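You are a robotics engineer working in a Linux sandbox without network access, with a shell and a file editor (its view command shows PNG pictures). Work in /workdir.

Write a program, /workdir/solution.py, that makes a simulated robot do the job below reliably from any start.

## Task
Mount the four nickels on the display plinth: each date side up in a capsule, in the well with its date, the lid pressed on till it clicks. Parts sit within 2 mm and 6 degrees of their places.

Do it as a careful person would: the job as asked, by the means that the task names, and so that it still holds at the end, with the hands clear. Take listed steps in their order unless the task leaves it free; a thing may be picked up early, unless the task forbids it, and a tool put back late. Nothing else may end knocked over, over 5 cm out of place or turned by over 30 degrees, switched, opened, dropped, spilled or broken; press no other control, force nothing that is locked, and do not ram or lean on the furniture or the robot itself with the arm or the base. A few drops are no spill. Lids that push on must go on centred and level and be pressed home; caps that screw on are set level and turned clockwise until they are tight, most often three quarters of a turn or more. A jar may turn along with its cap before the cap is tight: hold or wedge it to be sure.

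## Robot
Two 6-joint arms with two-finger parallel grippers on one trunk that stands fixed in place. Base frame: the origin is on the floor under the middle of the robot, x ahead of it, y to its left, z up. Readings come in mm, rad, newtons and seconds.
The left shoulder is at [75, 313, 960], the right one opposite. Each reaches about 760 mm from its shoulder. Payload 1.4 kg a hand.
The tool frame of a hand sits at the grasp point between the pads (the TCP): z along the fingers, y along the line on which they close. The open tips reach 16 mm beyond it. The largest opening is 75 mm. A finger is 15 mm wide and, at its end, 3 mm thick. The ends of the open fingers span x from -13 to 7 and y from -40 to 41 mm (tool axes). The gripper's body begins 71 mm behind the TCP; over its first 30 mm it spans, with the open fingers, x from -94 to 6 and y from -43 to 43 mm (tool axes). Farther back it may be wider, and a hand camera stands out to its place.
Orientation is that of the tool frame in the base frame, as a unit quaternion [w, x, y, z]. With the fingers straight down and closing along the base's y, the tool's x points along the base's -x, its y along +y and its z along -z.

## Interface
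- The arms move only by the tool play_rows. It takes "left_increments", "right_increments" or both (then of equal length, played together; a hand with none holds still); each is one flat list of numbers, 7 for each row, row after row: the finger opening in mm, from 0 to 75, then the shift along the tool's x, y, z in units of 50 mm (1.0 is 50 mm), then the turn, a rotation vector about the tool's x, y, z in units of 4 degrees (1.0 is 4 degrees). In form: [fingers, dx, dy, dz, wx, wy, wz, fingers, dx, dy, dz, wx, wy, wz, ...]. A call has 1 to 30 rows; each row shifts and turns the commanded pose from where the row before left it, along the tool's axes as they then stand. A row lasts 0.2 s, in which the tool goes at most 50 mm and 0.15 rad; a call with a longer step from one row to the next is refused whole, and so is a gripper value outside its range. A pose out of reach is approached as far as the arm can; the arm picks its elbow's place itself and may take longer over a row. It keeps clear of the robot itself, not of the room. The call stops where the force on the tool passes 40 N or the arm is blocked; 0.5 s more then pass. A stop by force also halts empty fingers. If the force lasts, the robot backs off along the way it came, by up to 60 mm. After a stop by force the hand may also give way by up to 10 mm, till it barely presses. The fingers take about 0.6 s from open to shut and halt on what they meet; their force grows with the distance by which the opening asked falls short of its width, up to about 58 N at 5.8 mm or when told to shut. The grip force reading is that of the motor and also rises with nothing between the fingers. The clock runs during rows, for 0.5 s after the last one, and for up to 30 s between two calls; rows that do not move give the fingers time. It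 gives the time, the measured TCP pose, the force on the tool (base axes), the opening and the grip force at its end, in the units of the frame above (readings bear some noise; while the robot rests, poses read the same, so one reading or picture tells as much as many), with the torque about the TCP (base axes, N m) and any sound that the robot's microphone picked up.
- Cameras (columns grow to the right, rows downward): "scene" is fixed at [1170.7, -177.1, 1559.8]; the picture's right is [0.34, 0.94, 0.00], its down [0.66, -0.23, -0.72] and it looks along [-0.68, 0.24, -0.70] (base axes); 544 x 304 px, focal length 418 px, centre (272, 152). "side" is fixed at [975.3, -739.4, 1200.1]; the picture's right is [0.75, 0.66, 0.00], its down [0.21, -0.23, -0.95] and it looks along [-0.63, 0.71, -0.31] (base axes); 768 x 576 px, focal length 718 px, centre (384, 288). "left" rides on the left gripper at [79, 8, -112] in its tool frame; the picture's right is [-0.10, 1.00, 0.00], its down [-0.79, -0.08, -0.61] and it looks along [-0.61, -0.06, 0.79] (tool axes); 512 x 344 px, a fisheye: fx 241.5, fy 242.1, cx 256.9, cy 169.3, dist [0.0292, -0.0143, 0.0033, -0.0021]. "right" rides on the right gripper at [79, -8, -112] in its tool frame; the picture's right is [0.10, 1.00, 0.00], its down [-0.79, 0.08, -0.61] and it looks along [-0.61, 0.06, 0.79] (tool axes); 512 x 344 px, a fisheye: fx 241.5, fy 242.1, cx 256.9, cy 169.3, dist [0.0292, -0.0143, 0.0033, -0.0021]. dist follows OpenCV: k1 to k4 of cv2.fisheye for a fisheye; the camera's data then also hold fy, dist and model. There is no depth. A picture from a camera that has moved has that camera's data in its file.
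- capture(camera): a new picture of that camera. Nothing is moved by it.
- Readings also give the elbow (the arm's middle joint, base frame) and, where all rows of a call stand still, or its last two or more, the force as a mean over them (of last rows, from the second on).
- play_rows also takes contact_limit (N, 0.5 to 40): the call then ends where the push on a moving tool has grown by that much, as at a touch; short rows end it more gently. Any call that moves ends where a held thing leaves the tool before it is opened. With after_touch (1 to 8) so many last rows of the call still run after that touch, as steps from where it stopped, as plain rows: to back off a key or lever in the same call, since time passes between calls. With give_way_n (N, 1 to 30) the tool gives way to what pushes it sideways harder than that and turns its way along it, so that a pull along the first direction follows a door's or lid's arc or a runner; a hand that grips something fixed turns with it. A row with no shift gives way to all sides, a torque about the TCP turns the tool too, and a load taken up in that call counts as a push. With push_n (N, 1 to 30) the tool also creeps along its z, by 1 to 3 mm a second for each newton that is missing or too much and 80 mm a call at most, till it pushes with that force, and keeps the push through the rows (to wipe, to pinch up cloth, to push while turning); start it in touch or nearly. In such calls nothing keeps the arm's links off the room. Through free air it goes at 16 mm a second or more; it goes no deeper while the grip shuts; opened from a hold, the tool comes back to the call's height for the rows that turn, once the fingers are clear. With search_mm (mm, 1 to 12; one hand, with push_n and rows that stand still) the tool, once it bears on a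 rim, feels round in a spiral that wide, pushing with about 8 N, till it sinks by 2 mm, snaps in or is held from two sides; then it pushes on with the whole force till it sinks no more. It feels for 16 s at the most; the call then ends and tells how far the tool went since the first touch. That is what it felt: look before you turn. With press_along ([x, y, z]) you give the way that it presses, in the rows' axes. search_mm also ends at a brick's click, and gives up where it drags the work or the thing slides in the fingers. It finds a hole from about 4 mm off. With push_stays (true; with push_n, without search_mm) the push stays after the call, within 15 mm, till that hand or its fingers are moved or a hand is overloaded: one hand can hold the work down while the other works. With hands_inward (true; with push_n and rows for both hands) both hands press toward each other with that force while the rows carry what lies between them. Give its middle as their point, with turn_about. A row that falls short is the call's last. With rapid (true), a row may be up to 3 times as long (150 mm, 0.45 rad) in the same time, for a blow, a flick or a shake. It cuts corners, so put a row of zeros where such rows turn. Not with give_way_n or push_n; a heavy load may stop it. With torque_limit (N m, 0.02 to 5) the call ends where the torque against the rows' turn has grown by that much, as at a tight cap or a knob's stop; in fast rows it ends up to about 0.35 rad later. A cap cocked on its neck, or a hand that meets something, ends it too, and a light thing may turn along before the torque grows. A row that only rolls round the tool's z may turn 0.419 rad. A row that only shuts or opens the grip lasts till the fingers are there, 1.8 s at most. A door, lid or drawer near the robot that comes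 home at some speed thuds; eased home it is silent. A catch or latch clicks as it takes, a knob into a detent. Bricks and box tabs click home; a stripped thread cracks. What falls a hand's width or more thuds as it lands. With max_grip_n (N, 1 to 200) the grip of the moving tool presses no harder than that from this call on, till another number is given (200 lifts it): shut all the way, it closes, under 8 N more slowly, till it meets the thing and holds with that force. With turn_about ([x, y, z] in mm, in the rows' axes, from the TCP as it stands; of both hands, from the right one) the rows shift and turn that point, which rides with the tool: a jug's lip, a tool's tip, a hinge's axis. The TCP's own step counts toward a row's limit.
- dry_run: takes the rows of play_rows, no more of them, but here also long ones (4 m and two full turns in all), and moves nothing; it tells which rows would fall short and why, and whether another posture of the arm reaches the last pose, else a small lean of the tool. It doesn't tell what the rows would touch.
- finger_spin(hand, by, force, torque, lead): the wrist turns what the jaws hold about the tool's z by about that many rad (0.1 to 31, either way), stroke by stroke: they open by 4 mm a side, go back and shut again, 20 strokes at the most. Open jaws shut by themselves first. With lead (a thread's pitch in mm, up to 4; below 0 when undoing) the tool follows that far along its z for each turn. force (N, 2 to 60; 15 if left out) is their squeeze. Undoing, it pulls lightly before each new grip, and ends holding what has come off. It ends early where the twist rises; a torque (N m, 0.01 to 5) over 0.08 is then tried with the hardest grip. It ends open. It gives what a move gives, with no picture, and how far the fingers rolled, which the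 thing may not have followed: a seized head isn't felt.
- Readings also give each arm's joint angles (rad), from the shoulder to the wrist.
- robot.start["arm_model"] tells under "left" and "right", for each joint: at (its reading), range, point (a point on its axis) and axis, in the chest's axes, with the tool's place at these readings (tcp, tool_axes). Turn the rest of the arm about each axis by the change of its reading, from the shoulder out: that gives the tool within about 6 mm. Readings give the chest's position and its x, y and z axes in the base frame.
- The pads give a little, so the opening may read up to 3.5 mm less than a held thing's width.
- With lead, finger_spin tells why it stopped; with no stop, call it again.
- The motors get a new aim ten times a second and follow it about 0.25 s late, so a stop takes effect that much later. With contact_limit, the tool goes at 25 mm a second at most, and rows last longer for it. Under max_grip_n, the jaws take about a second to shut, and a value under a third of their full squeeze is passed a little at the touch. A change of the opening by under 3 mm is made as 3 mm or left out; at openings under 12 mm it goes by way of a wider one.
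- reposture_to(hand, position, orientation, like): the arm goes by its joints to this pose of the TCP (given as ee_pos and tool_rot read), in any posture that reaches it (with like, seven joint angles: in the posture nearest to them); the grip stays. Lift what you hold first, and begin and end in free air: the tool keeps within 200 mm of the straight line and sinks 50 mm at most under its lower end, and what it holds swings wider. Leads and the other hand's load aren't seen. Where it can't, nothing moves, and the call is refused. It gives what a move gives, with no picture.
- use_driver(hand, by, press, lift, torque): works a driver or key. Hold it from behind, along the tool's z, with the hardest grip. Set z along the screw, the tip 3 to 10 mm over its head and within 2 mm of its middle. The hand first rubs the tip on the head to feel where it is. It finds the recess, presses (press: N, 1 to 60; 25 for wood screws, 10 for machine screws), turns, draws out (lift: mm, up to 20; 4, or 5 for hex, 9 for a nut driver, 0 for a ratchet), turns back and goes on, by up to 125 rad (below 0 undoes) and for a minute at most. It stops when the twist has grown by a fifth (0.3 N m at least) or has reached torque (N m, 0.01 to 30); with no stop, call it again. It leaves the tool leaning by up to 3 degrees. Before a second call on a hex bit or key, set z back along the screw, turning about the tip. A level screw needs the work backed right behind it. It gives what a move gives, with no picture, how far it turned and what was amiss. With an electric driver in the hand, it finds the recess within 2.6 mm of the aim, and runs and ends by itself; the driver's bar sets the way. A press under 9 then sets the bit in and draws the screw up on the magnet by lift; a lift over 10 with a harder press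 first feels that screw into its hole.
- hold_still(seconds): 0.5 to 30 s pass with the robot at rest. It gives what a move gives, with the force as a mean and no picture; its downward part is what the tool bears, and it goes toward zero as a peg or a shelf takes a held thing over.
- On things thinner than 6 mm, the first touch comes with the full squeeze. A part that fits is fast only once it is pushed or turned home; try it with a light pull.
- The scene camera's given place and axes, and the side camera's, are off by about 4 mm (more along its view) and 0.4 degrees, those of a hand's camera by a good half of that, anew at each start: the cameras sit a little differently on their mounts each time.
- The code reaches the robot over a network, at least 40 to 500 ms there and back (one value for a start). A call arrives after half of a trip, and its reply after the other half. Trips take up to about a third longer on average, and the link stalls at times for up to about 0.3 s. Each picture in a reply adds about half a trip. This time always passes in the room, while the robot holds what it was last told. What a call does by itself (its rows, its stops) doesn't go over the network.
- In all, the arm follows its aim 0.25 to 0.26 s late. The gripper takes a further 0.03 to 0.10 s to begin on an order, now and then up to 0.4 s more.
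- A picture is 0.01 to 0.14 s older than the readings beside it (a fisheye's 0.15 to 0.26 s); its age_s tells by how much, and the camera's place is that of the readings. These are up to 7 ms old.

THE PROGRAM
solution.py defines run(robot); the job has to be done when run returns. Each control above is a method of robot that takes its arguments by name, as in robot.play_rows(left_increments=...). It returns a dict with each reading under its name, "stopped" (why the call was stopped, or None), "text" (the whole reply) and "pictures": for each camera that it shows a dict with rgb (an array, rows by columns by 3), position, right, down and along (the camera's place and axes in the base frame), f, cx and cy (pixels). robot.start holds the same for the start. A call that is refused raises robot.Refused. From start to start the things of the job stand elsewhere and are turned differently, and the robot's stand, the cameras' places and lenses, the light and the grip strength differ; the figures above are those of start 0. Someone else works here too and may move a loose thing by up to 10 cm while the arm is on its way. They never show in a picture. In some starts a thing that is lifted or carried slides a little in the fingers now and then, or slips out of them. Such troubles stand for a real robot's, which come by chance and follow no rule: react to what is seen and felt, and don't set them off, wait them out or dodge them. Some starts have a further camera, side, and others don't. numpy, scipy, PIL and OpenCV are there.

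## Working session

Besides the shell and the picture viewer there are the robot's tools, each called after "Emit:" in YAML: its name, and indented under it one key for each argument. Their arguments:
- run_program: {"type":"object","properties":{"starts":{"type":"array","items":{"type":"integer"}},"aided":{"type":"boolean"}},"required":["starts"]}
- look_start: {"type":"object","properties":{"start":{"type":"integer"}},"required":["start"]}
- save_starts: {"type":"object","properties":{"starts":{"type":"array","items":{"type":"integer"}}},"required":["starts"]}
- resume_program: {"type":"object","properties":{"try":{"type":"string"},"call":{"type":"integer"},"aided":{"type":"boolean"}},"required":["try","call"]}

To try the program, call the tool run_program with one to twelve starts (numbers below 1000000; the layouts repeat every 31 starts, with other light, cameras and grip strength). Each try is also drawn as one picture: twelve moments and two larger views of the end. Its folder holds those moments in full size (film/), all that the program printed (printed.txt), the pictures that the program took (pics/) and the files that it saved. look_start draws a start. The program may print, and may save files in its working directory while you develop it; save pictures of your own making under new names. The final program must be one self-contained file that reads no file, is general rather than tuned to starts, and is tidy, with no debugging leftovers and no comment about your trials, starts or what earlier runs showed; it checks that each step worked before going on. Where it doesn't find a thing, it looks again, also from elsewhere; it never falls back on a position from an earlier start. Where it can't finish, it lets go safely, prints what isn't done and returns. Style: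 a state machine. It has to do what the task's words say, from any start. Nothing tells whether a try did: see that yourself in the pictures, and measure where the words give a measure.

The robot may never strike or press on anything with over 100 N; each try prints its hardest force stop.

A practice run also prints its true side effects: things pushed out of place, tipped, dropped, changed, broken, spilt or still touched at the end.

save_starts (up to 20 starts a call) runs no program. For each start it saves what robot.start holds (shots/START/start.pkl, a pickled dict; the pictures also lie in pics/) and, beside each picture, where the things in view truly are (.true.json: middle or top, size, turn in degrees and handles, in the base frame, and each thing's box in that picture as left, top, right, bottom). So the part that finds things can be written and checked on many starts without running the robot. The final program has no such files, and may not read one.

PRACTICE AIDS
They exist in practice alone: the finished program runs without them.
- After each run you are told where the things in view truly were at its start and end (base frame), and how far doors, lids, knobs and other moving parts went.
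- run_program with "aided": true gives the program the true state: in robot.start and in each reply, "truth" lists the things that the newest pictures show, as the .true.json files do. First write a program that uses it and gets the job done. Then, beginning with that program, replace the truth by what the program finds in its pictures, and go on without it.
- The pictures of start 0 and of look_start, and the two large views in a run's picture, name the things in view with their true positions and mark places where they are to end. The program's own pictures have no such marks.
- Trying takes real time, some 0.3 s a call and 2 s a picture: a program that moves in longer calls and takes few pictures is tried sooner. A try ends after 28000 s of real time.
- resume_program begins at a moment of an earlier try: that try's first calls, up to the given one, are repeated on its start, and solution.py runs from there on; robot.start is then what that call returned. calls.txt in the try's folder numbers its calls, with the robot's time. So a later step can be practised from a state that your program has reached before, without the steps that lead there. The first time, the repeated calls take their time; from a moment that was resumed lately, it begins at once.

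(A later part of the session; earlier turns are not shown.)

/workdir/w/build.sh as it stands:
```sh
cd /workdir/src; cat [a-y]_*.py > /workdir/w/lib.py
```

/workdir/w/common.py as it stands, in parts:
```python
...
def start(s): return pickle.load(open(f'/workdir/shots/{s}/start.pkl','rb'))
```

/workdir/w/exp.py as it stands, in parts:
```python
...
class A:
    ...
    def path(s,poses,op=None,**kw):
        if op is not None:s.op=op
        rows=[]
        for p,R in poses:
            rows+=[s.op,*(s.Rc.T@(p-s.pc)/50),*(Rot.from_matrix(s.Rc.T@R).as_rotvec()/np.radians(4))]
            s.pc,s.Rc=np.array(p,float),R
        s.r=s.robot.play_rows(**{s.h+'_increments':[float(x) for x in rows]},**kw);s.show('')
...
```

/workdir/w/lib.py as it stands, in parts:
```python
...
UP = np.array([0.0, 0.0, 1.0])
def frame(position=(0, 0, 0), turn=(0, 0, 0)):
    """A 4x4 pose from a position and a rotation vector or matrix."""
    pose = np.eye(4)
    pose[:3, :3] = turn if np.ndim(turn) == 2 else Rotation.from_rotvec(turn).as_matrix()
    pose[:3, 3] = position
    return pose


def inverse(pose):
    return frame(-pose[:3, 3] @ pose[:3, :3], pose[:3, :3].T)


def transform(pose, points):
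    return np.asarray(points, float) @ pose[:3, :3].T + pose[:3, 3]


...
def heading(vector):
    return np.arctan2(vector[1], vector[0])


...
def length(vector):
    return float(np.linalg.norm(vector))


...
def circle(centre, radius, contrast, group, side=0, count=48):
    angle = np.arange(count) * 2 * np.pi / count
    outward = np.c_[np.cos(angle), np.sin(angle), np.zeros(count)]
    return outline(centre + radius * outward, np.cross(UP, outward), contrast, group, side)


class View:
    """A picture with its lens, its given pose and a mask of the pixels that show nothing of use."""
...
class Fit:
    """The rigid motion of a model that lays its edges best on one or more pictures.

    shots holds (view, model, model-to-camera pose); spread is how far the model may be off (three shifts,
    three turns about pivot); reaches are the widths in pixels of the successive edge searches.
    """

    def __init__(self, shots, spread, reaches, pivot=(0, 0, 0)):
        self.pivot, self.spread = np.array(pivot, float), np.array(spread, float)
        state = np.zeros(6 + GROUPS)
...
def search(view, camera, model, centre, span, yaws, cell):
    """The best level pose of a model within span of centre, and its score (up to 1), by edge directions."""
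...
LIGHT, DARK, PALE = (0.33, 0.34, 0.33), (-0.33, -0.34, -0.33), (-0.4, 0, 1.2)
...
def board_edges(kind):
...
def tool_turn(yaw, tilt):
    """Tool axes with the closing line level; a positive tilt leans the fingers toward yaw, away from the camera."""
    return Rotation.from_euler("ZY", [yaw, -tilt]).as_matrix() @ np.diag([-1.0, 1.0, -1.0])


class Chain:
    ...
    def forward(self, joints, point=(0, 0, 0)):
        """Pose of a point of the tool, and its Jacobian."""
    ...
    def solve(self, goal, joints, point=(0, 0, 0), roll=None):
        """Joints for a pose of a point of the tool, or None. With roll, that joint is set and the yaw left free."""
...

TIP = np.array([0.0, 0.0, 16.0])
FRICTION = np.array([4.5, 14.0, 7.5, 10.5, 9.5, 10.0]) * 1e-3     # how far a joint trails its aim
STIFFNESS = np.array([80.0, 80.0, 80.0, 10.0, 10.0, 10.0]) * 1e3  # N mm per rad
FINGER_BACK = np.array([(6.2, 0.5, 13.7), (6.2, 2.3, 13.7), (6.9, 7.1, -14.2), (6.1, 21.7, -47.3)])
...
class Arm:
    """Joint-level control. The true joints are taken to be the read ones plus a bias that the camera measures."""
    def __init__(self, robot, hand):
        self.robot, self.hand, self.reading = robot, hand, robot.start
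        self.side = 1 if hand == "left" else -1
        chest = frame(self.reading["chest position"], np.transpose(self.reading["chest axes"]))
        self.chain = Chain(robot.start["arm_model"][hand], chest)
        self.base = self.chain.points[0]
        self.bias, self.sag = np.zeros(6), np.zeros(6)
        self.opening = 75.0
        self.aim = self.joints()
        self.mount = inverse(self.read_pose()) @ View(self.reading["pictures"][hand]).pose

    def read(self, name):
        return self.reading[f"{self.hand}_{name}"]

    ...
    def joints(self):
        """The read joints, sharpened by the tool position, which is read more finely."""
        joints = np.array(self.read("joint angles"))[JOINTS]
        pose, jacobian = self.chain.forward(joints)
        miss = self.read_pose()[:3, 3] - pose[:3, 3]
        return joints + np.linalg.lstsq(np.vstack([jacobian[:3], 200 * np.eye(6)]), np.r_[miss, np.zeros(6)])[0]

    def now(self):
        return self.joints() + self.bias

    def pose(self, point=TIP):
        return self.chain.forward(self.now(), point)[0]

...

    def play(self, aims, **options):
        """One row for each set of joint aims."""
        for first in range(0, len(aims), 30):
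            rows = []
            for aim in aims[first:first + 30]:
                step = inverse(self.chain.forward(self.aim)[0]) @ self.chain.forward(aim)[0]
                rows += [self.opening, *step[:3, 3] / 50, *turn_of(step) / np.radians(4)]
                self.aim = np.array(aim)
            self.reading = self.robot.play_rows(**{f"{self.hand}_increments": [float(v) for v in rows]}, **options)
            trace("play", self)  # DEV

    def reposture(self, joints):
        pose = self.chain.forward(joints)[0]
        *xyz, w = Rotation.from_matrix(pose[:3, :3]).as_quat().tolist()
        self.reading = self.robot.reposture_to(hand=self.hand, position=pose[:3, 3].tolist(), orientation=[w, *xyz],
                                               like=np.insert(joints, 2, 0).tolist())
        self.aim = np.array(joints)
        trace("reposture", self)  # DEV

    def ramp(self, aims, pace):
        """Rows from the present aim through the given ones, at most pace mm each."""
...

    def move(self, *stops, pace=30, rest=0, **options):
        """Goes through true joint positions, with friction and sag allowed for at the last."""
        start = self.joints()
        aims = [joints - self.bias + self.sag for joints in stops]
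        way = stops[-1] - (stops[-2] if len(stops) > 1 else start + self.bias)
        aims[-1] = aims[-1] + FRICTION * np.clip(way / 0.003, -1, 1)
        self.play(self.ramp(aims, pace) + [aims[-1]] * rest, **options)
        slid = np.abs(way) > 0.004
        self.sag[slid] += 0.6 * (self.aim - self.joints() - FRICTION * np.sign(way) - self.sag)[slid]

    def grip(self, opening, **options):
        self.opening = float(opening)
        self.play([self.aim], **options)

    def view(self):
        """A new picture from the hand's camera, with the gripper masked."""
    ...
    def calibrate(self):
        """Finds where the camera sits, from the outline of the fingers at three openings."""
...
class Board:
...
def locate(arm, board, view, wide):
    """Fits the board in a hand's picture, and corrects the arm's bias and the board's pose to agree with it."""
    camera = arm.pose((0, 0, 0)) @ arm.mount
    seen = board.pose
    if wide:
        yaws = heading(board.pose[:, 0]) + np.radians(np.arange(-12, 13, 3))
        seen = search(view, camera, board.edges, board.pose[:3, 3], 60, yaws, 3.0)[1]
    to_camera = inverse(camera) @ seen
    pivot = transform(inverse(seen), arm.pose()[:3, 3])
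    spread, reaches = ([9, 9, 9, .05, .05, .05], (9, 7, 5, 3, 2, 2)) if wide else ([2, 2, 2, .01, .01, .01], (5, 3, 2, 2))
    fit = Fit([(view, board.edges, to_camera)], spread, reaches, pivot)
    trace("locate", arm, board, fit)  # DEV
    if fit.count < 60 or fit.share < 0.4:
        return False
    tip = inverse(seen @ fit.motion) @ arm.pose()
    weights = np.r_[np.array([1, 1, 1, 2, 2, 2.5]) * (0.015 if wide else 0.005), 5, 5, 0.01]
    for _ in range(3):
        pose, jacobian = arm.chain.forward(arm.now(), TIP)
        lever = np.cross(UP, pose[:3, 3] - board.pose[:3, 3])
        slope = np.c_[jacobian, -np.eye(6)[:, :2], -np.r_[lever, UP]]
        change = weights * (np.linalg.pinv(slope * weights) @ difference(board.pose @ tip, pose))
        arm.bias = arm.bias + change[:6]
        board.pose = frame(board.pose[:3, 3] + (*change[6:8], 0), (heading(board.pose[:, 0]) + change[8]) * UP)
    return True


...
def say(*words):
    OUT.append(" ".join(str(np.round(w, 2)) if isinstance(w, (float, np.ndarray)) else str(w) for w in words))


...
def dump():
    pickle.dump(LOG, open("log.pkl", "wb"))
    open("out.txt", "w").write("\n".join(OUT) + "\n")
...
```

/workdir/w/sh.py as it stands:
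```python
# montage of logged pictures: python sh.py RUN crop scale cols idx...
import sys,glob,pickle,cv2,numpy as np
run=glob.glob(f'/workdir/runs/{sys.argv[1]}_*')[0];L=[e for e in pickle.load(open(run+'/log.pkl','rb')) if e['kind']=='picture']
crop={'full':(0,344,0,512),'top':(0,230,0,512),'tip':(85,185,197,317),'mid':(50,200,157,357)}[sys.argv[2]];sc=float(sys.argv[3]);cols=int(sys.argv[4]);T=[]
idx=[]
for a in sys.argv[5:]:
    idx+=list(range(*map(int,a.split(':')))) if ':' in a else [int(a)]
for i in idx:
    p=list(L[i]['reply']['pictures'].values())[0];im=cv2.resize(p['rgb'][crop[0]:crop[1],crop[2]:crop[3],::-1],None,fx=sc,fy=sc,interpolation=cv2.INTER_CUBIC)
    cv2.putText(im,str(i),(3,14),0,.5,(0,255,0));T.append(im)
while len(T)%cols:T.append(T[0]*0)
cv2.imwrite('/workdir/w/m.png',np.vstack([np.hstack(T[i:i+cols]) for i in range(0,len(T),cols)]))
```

View /workdir/w/m.png

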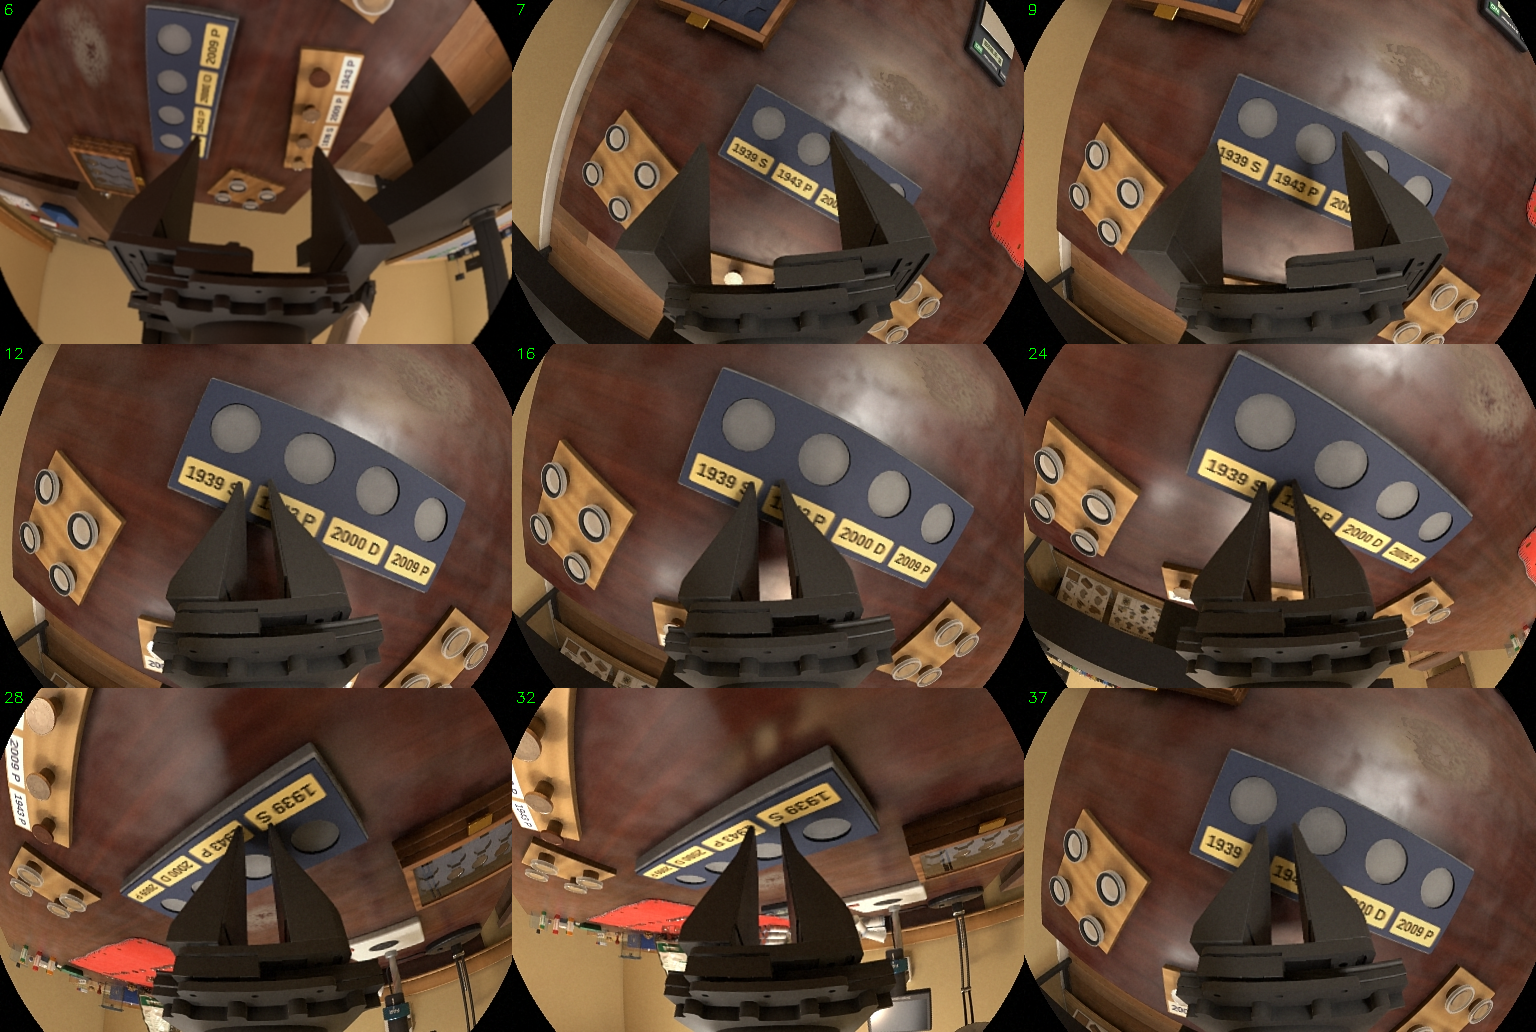

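```bash
cd /workdir/src; python - <<'E'
s=open('e_arm.py').read()
s=s.replace("TIP = np.array([0.0, 0.0, 16.0])\n","")
s=s.replace("self.bias, self.sag = np.zeros(6), np.zeros(6)","self.bias, self.sag = np.zeros(6), np.zeros(6)\n        self.use(0.0, 0.0)")
a=s.index("    def pose(self");b=s.index("    def play(")
s=s[:a]+'''    def use(self, tilt, roll):
        """Sets the way the tool is held. The tip is the corner of the fingers' ends that then lies lowest."""
        self.tilt, self.roll = tilt, roll
        self.tip = np.array([np.clip(30 * tilt, -7.0, 6.3), 0, 15.3])

    def pose(self, point=None):
        return self.chain.forward(self.now(), self.tip if point is None else point)[0]

    def stance(self, position, point=None):
        """True joints that put the tip, or another point of the tool, at position; None where out of reach."""
        guess = [-heading(position - self.base), 0.8, 1.2, 1.0, np.pi / 2, self.roll]
        goal = frame(position, tool_turn(0, self.tilt))
        return self.chain.solve(goal, guess, self.tip if point is None else point, self.roll)

'''+s[b:]
a=s.index("    def move(self");b=s.index("    def grip(")
s=s[:a]+'''    def move(self, *stops, pace=30, **options):
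        """Goes through true joint positions, to within some millimetres."""
        self.play(self.ramp([joints - self.bias + self.sag for joints in stops], pace), **options)

    def settle(self, position, point=None):
        """Comes down onto a place so that every joint arrives from the same side, and learns how far they trail."""
        goal = self.stance(position, point)
        lift = self.stance(position + 6 * UP, point) - goal
        way = np.array([1, -1, -1, 1, -self.side, -self.side])
        lift = way * (np.maximum(way * lift, LEAST_LIFT) + 2 * FRICTION)
        aim = goal - self.bias + self.sag - way * FRICTION
        rows = self.ramp([aim + lift], 12)
        self.play(rows + list(np.linspace(aim + lift, aim, 7)))
        self.sag = self.aim - self.joints() + way * FRICTION

'''+s[b:]
s=s.replace("STIFFNESS =","LEAST_LIFT = np.array([5.0, 8.0, 8.0, 12.0, 10.0, 10.0]) * 1e-3\nSTIFFNESS =")
open('e_arm.py','w').write(s)
s=open('f_world.py').read()
s=s.replace("arm.now(), TIP)","arm.now(), arm.tip)")
open('f_world.py','w').write(s)
E
cd ../w; sh build.sh; cat > ../solution.py <<'E'
import sys; sys.path.insert(0,'/workdir/w')
from lib import *
rad=np.radians
def run(robot):
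    try: main(robot)
    finally: dump()
def main(robot):
    a=Arm(robot,'left');b=Arm(robot,'right')
    v=View(robot.start['pictures']['scene'])
    B={k:Board(k,search(v,v.pose,board_edges(k),(520,0,760),450,rad(np.arange(0,360,4)),3.5)[1]) for k in('plinth','coin','capsule','lid')}
    P=B['plinth']
    def park(arm):
        arm.use(0,0);arm.move(arm.stance(np.array([260,330*arm.side,980.])));arm.use(rad(-30),-1.85*arm.side)
    for arm in(a,b):
        arm.reposture(arm.stance(np.array([300,300*arm.side,950.])));arm.calibrate();arm.use(rad(-30),-1.85*arm.side)
    def rel(arm,bd,pt=None):return transform(inverse(bd.pose),arm.pose(pt)[:3,3])
    def look(arm,bd,w=False,pt=None):
        v=arm.view();ok=locate(arm,bd,v,w);say('REL',rel(arm,bd,pt),'up',np.degrees((inverse(bd.pose)@arm.pose())[2,:2]),ok);return v
    def hover(arm,bd,p,pt=None):
        p=np.array(p,float)
        arm.move(arm.stance(transform(bd.pose,p+60*UP)));look(arm,bd,True)
        arm.settle(transform(bd.pose,p+14*UP),pt);return look(arm,bd,False,pt)
    def servo(arm,bd,p,tol,ztol,pt=None):
        for k in range(8):
            arm.settle(transform(bd.pose,p),pt);look(arm,bd,False,pt);e=rel(arm,bd,pt)-p;say('ERR',e)
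            if length(e[:2])<tol and abs(e[2])<ztol:break
    def up(arm,d=60): arm.move(arm.stance(arm.pose()[:3,3]+d*UP),pace=15)
    def pick(arm,bd,p,dz,w):
        say('PICK',bd.kind);arm.opening=w+12;p=np.array(p,float)
        hover(arm,bd,p);servo(arm,bd,p+dz*UP,1.2,.7)
        arm.grip(0,max_grip_n=20);arm.play([arm.aim]*3);look(arm,bd)
        pt=transform(inverse(arm.pose((0,0,0)))@bd.pose,p);pt[1]=0;say('HELD',pt)
        up(arm);look(arm,bd);return pt
    def refine(arm,pt,edges,v):
        T=inverse(arm.mount)@frame(pt,tool_turn(0,arm.tilt).T)
        f=Fit([(v,edges,T)],[1.5,1.5,.1,1e-4,1e-4,1e-4],(4,3,2,2));say('INHAND',f.count,f.share,f.state[:3],f.state[6:9])
        return pt+tool_turn(0,arm.tilt).T@f.state[:3]
    def place(arm,pt,p,w,edges):
        say('PLACE');p=np.array(p,float)
        arm.move(arm.stance(arm.pose()[:3,3]*[.5,.5,1]+transform(P.pose,p)*[.5,.5,0]));pt=refine(arm,pt,edges,arm.view())
        v=hover(arm,P,p,pt);refine(arm,pt,edges,v)
        servo(arm,P,p,.3,.7,pt)
        arm.grip(w+8);look(arm,P,False,pt);up(arm,30);look(arm,P);up(arm,30)
        t=robot.capture(camera='scene')['truth'];t=t['things'] if isinstance(t,dict) else t
        say('TRUTH',[(x['name'],x['centre'],x.get('tilt')) for x in t if length(np.subtract(x['centre'],(489,-5,778)))<100])
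    ring=np.vstack([circle((0,0,6),10.9,LIGHT,0),circle((0,0,6),14.7,DARK,1)])
    pt=pick(a,B['capsule'],(-28,30,17),2,31);place(a,pt,(-25,12,18.8),31,ring)
    pt=pick(a,B['coin'],(-25,12,19),0,21);place(a,pt,(-25,12,23),21,circle((0,0,2),10.6,LIGHT,0))
    park(a)
    pt=pick(b,B['lid'],(-28,30,19),0,35);place(b,pt,(-25,12,22.8),35,circle((0,0,4),17.3,LIGHT,0))
    park(b)
E
```

```text
(no output)
```

Emit:
run_program:
  starts: [1]
  aided: true

```text
start 1: the program ran to its end; ended at 165 s after 125 calls; force stops 0; side effects: none; picture: runs/011_start1/film.png
truly, at the start (base frame, mm): display plinth middle [489.0, -5.0, 769.0], turned -90.0 degrees; coin capsule middle [351.0, 230.0, 780.0], turned -107.0 degrees; old nickel middle [334.0, 20.0, 780.0], turned -104.0 degrees; coin capsule middle [334.0, 176.0, 780.0], turned -107.0 degrees; dark war nickel middle [362.0, -76.0, 780.0], turned -79.0 degrees; coin capsule middle [408.0, 212.0, 780.0], turned -107.0 degrees; shiny nickel middle [321.0, 68.0, 780.0], turned -54.0 degrees; coin capsule middle [391.0, 158.0, 780.0], turned -107.0 degrees; modern nickel middle [348.0, -28.0, 780.0], turned -29.0 degrees; capsule lid middle [359.0, -171.0, 781.0], turned -101.0 degrees; capsule lid middle [348.0, -226.0, 781.0], turned -101.0 degrees; capsule lid middle [418.0, -182.0, 781.0], turned -101.0 degrees; capsule lid middle [407.0, -237.0, 781.0], turned -101.0 degrees; lid board middle [383.0, -204.0, 771.0], turned -101.0 degrees; find board middle [330.0, -7.0, 769.0], turned -74.0 degrees; capsule board middle [371.0, 194.0, 768.0], turned -107.0 degrees
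truly, at the end (base frame, mm): display plinth middle [489.0, -5.0, 769.0], turned -90.0 degrees; coin capsule middle [351.0, 230.0, 780.0], turned -107.0 degrees; old nickel middle [501.0, 20.0, 779.0], turned -88.0 degrees; coin capsule middle [501.0, 20.0, 778.0], turned -108.0 degrees; dark war nickel middle [362.0, -75.0, 780.0], turned -79.0 degrees; coin capsule middle [408.0, 212.0, 780.0], turned -107.0 degrees; shiny nickel middle [320.0, 69.0, 780.0], turned -54.0 degrees; coin capsule middle [391.0, 158.0, 780.0], turned -107.0 degrees; modern nickel middle [348.0, -27.0, 780.0], turned -29.0 degrees; capsule lid middle [359.0, -171.0, 781.0], turned -101.0 degrees; capsule lid middle [495.0, 71.0, 780.0], turned -67.0 degrees; capsule lid middle [418.0, -182.0, 781.0], turned -101.0 degrees; capsule lid middle [407.0, -237.0, 781.0], turned -101.0 degrees; lid board middle [383.0, -204.0, 771.0], turned -101.0 degrees; capsule board middle [371.0, 194.0, 768.0], turned -107.0 degrees; find board middle [330.0, -6.0, 769.0], turned -74.0 degrees
truly, parts that move: coin case lid turns from 0 (shut) to 105 (open) degrees: -0 at the start, -0 to -0 on the way, -0 at the end
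```

```bash
cd /workdir; grep -v -e '^  locate' -e REL runs/011_start1/out.txt | awk '/picture/{printf "[%s] ",$2;next} /^  play/{ if ($0 ~ /op 75/) next; sub(/lag.*\] F/,"F")} {print}' | cut -c1-200
```

```text
  reposture l 2.6 tip [301.85 298.43 950.08] lag [ -5.7 -10.2  10.5  -3.6  -0.2  -5. ] F [2.9, -0.9, 1.1] op 75.0 0.0 
  play l 4.1 tip [301.34 299.12 949.84] F [2.9, -0.1, 0.2] op 20.2 0.1 
[0]   play l 5.9 tip [300.95 299.4  949.6 ] F [0.8, -0.2, 0.1] op 45.1 0.1 
[1] [2]   calibrate 0.55 [ 2.84 -0.24 -4.12] -0.04
  reposture r 9.3 tip [ 302.6  -298.22  949.25] lag [ -3.1 -12.4   9.7   0.3   5.2  -2.1] F [3.4, 0.1, 1.6] op 75.0 0.1 
  play r 11.0 tip [ 301.33 -299.11  949.54] F [0.8, 0.3, 0.6] op 19.8 0.0 
[3]   play r 12.8 tip [ 301.25 -299.18  949.53] F [1.2, 0.9, 1.0] op 44.8 0.1 
[4]   play r 14.6 tip [ 301.25 -299.25  949.53] F [1.1, -0.2, 0.3] op 74.9 0.0 
[5]   calibrate 0.89 [-4.43  0.82  4.59] -0.17
PICK capsule
  play l 20.8 tip [328.83 170.75 837.14] F [2.4, -0.8, 0.3] op 43.0 0.0 
[6]   play l 24.0 tip [324.04 170.41 788.72] F [-0.3, 0.2, 1.0] op 43.0 0.1 
[7]   play l 26.9 tip [327.72 169.79 779.42] F [-0.8, -0.4, 2.4] op 43.0 0.0 
[8] ERR [ 0.32 -1.1   0.63]
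  play l 28.9 tip [327.55 171.27 779.54] F [-0.2, 0.3, 1.7] op 29.8 17.8 
  play l 30.2 tip [327.6  171.24 779.54] F [-0.7, 0.6, 0.4] op 29.8 17.0 
[9] HELD [-9.59  0.   16.63]
  play l 32.2 tip [324.75 175.02 837.31] F [0.6, 0.1, -1.8] op 29.8 17.0 
[10] PLACE
  play l 34.0 tip [408.14  95.63 841.97] F [-2.3, 3.4, -0.1] op 29.8 17.3 
[11] INHAND 71 0.87 [-0.18  0.1  -0.01] [ 0.03 -0.19  0.  ]
  play l 36.1 tip [494.81  15.22 845.98] F [-5.3, 6.3, -0.4] op 29.8 17.1 
[12]   play l 39.2 tip [499.02  23.1  798.24] F [-0.3, -0.7, 0.9] op 29.8 16.5 
[13] INHAND 72 0.88 [-0.    0.   -0.01] [ 0.02 -0.19  0.  ]
  play l 42.1 tip [497.48  22.62 781.78] F [-0.2, -0.4, 1.5] op 29.8 17.1 
[14] ERR [0.81 0.19 0.45]
  play l 45.1 tip [497.21  23.55 780.88] F [-0.1, 0.9, 0.9] op 29.8 16.9 
[15] ERR [ 0.11 -0.02 -0.32]
  play l 46.3 tip [496.77  24.43 779.21] F [0.4, -0.2, 0.2] op 38.7 0.1 
[16]   play l 47.9 tip [493.43  27.12 800.98] F [0.2, 0.8, -2.2] op 38.7 0.0 
[17]   play l 49.4 tip [491.    29.17 820.45] F [0.5, -0.5, -1.2] op 38.7 0.0 
TRUTH [('display plinth', [489.0, -5.0, 769.0], 0), ('coin capsule', [501.0, 21.0, 778.0], 0)]
PICK coin
  play l 51.5 tip [332.57  18.1  837.6 ] F [2.1, -3.2, -1.0] op 32.8 0.0 
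[18]   play l 54.6 tip [329.73  14.16 791.26] F [0.0, -0.7, 0.5] op 32.8 0.1 
[19]   play l 57.4 tip [328.87  12.12 779.51] F [-1.0, 1.5, 1.9] op 32.8 0.1 
[20] ERR [0.94 0.94 0.82]
  play l 60.2 tip [327.34  12.27 778.57] F [-0.7, 0.0, 0.8] op 32.8 0.0 
[21] ERR [ 0.21 -0.72 -0.62]
  play l 62.2 tip [327.48  13.88 777.65] F [0.0, -0.7, 1.3] op 20.0 16.6 
  play l 63.5 tip [327.68  13.95 777.65] F [0.2, 0.1, 1.6] op 20.0 16.9 
[22] HELD [-6.6  0.  13.9]
  play l 65.5 tip [326.14  16.85 832.51] F [0.3, -0.8, -1.8] op 20.0 16.5 
[23] PLACE
  play l 67.2 tip [407.89  21.41 836.23] F [-2.9, 4.2, 1.0] op 20.0 16.3 
[24] INHAND 23 0.82 [ 0.21  0.15 -0.  ] [-0.05  0.    0.  ]
  play l 69.0 tip [495.91  22.28 849.43] F [-3.0, 2.7, -0.4] op 20.0 16.3 
[25]   play l 72.2 tip [499.1   22.38 796.14] F [0.8, -0.6, 1.7] op 20.0 17.0 
[26] INHAND 27 1.0 [ 0.05 -0.31 -0.  ] [-0.08  0.    0.  ]
  play l 75.0 tip [496.72  23.4  783.16] F [0.0, -0.1, 1.1] op 20.0 16.2 
[27] ERR [-0.54  0.34  1.64]
  play l 78.1 tip [496.31  22.09 782.21] F [0.4, -0.5, 1.7] op 20.0 16.8 
[28] ERR [1.04 0.27 0.63]
  play l 81.1 tip [496.9   23.21 781.77] F [-1.2, 0.7, 1.8] op 20.0 17.1 
[29] ERR [0.52 0.75 0.65]
  play l 84.1 tip [496.03  23.58 782.38] F [-1.3, 1.9, 2.0] op 20.0 16.5 
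[30] ERR [-0.68 -0.17  0.65]
  play l 87.1 tip [497.9   22.15 782.25] F [0.3, -1.0, 1.8] op 20.0 16.8 
[31] ERR [1.28 1.36 0.65]
  play l 90.2 tip [495.71  24.81 781.78] F [-0.6, 1.3, 2.0] op 20.0 16.7 
[32] ERR [-1.67 -0.72  0.26]
  play l 93.2 tip [496.65  23.57 781.98] F [1.0, -2.0, -0.1] op 20.0 17.1 
[33] ERR [-0.48 -0.06  0.36]
  play l 96.2 tip [497.63  21.21 782.14] F [-2.2, 1.4, 1.4] op 20.0 16.7 
[34] ERR [2.19 0.98 0.63]
  play l 97.6 tip [497.79  21.04 782.29] F [-1.3, 0.2, 1.1] op 29.0 0.0 
[35]   play l 99.2 tip [491.26  26.36 797.16] F [0.0, -0.6, -1.5] op 29.0 0.1 
[36]   play l 100.7 tip [489.75  28.54 816.25] F [2.1, -2.3, -0.3] op 29.0 0.1 
TRUTH [('display plinth', [489.0, -5.0, 769.0], 0), ('old nickel', [501.0, 20.0, 779.0], 0), ('coin capsule', [501.0, 20.0, 778.0], 0)]
  play l 106.9 tip [261.51 329.67 978.16] F [3.1, -0.6, 1.9] op 29.0 0.0 
PICK lid
  play r 111.5 tip [ 346.53 -229.29  840.69] F [0.1, 0.6, 0.9] op 46.7 0.1 
[37]   play r 114.7 tip [ 340.19 -225.66  791.02] F [0.9, 1.0, 1.9] op 46.7 0.1 
[38]   play r 117.3 tip [ 340.12 -225.58  780.08] F [0.4, 0.8, 1.1] op 46.7 0.0 
[39] ERR [-0.49 -0.45  1.33]
  play r 120.2 tip [ 339.37 -225.05  778.43] F [-0.6, 1.5, 2.1] op 46.7 0.1 
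[40] ERR [-0.16  0.55 -0.67]
  play r 122.2 tip [ 340.2  -224.99  778.41] F [0.1, 0.3, 1.2] op 34.1 16.7 
  play r 123.5 tip [ 340.2  -224.99  778.41] F [-1.0, 0.5, 1.9] op 34.1 17.0 
[41] HELD [-6.64  0.   14.63]
  play r 125.5 tip [ 338.16 -224.22  834.91] F [0.9, -1.0, -2.2] op 34.1 16.6 
[42] PLACE
  play r 127.5 tip [ 417.08 -104.39  838.31] F [-2.8, -0.3, 0.0] op 34.1 17.2 
[43] INHAND 32 1.0 [-0.25 -0.06  0.01] [0.12 0.   0.  ]
  play r 129.9 tip [497.97  20.46 849.59] F [-6.8, -1.7, -0.1] op 34.1 16.7 
[44]   play r 133.6 tip [500.79  43.91 794.75] F [-5.5, -2.1, 0.4] op 34.1 16.8 
[45] INHAND 32 1.0 [0.1  0.12 0.01] [0.18 0.   0.  ]
  play r 136.2 tip [504.13  44.22 783.71] F [-9.0, -2.9, 1.1] op 34.1 16.6 
[46] ERR [-0.71  2.28  1.68]
  play r 139.1 tip [500.86  43.04 779.48] F [5.7, 1.9, 2.8] op 34.1 17.1 
[47] ERR [ 0.4  -1.01 -2.55]
  play r 142.1 tip [503.24  44.31 788.58] F [-3.3, -0.3, 1.1] op 34.1 16.7 
[48] ERR [-0.82  1.39  6.54]
  play r 144.9 tip [502.03  42.94 781.7 ] F [1.1, 0.3, 1.5] op 34.1 16.6 
[49] ERR [ 0.53  0.15 -0.34]
  play r 147.8 tip [499.86  42.2  779.71] F [-5.8, -2.7, 2.9] op 34.1 16.9 
[50] ERR [ 1.22 -2.02 -2.33]
  play r 150.9 tip [502.46  43.89 781.18] F [-2.9, -0.8, 1.0] op 34.1 16.6 
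[51] ERR [-0.42  0.6  -0.85]
  play r 153.7 tip [502.4   44.3  783.68] F [-3.2, -1.2, 1.1] op 34.1 16.7 
[52] ERR [-0.82  0.55  1.64]
  play r 156.5 tip [503.26  44.48 784.26] F [0.2, 0.7, 1.2] op 34.1 16.8 
[53] ERR [-0.98  1.41  2.22]
  play r 157.9 tip [501.76  43.83 780.94] F [0.8, 0.9, 0.9] op 43.0 0.0 
[54]   play r 159.6 tip [495.27  41.46 794.65] F [0.5, 0.5, -0.9] op 43.0 0.0 
[55]   play r 161.0 tip [494.65  41.01 815.79] F [8.1, 4.8, -0.8] op 43.0 0.1 
TRUTH [('display plinth', [489.0, -5.0, 769.0], 0), ('old nickel', [501.0, 20.0, 779.0], 0), ('coin capsule', [501.0, 20.0, 778.0], 0), ('capsule lid', [495.0, 71.0, 780.0], 7)]
  play r 165.2 tip [ 261.39 -326.64  976.99] F [2.4, 0.6, 1.2] op 43.0 0.1 
```

```bash
cd /workdir; python w/sh.py 011 tip 2.5 5 8 9 11 15 16 17 21 22 24 26 27 33 34 35 36 40 41 43 44 45 46 49 53 54 55; grep -A3 -e 'picture 4[3-6]' runs/011_start1/out.txt | cut -c1-200
```

```text
  picture 43
INHAND 32 1.0 [-0.25 -0.06  0.01] [0.12 0.   0.  ]
  play r 129.9 tip [497.97  20.46 849.59] lag [  6.2  19.2 -23.2  13.8   0.8  -0.6] F [-6.8, -1.7, -0.1] op 34.1 16.7 
  picture 44
  locate plinth 188 0.6 [ 1.31 -0.14 -1.01] [-0.86  0.1  -1.04] [ 0.23 -0.06  0.08]
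REL [29.34 15.35 90.61] up [28.63  1.73] True
  play r 133.6 tip [500.79  43.91 794.75] lag [-3.3  7.5  2.8 -8.2 -7.3 -1.8] F [-5.5, -2.1, 0.4] op 34.1 16.8 
  picture 45
  locate plinth 33 0.17 [ 1.   -1.45  0.01] [-0.03 -0.05 -0.03] [ 0.    0.01 -0.  ]
REL [-25.47  10.93  35.51] up [28.67  0.09] False
INHAND 32 1.0 [0.1  0.12 0.01] [0.18 0.   0.  ]
--
  picture 46
  locate plinth 36 0.19 [ 1.15 -1.41 -0.13] [ 0.02 -0.03  0.02] [-0.04 -0.    0.01]
REL [-25.71  14.28  24.48] up [28.78  0.25] False
ERR [-0.71  2.28  1.68]
```

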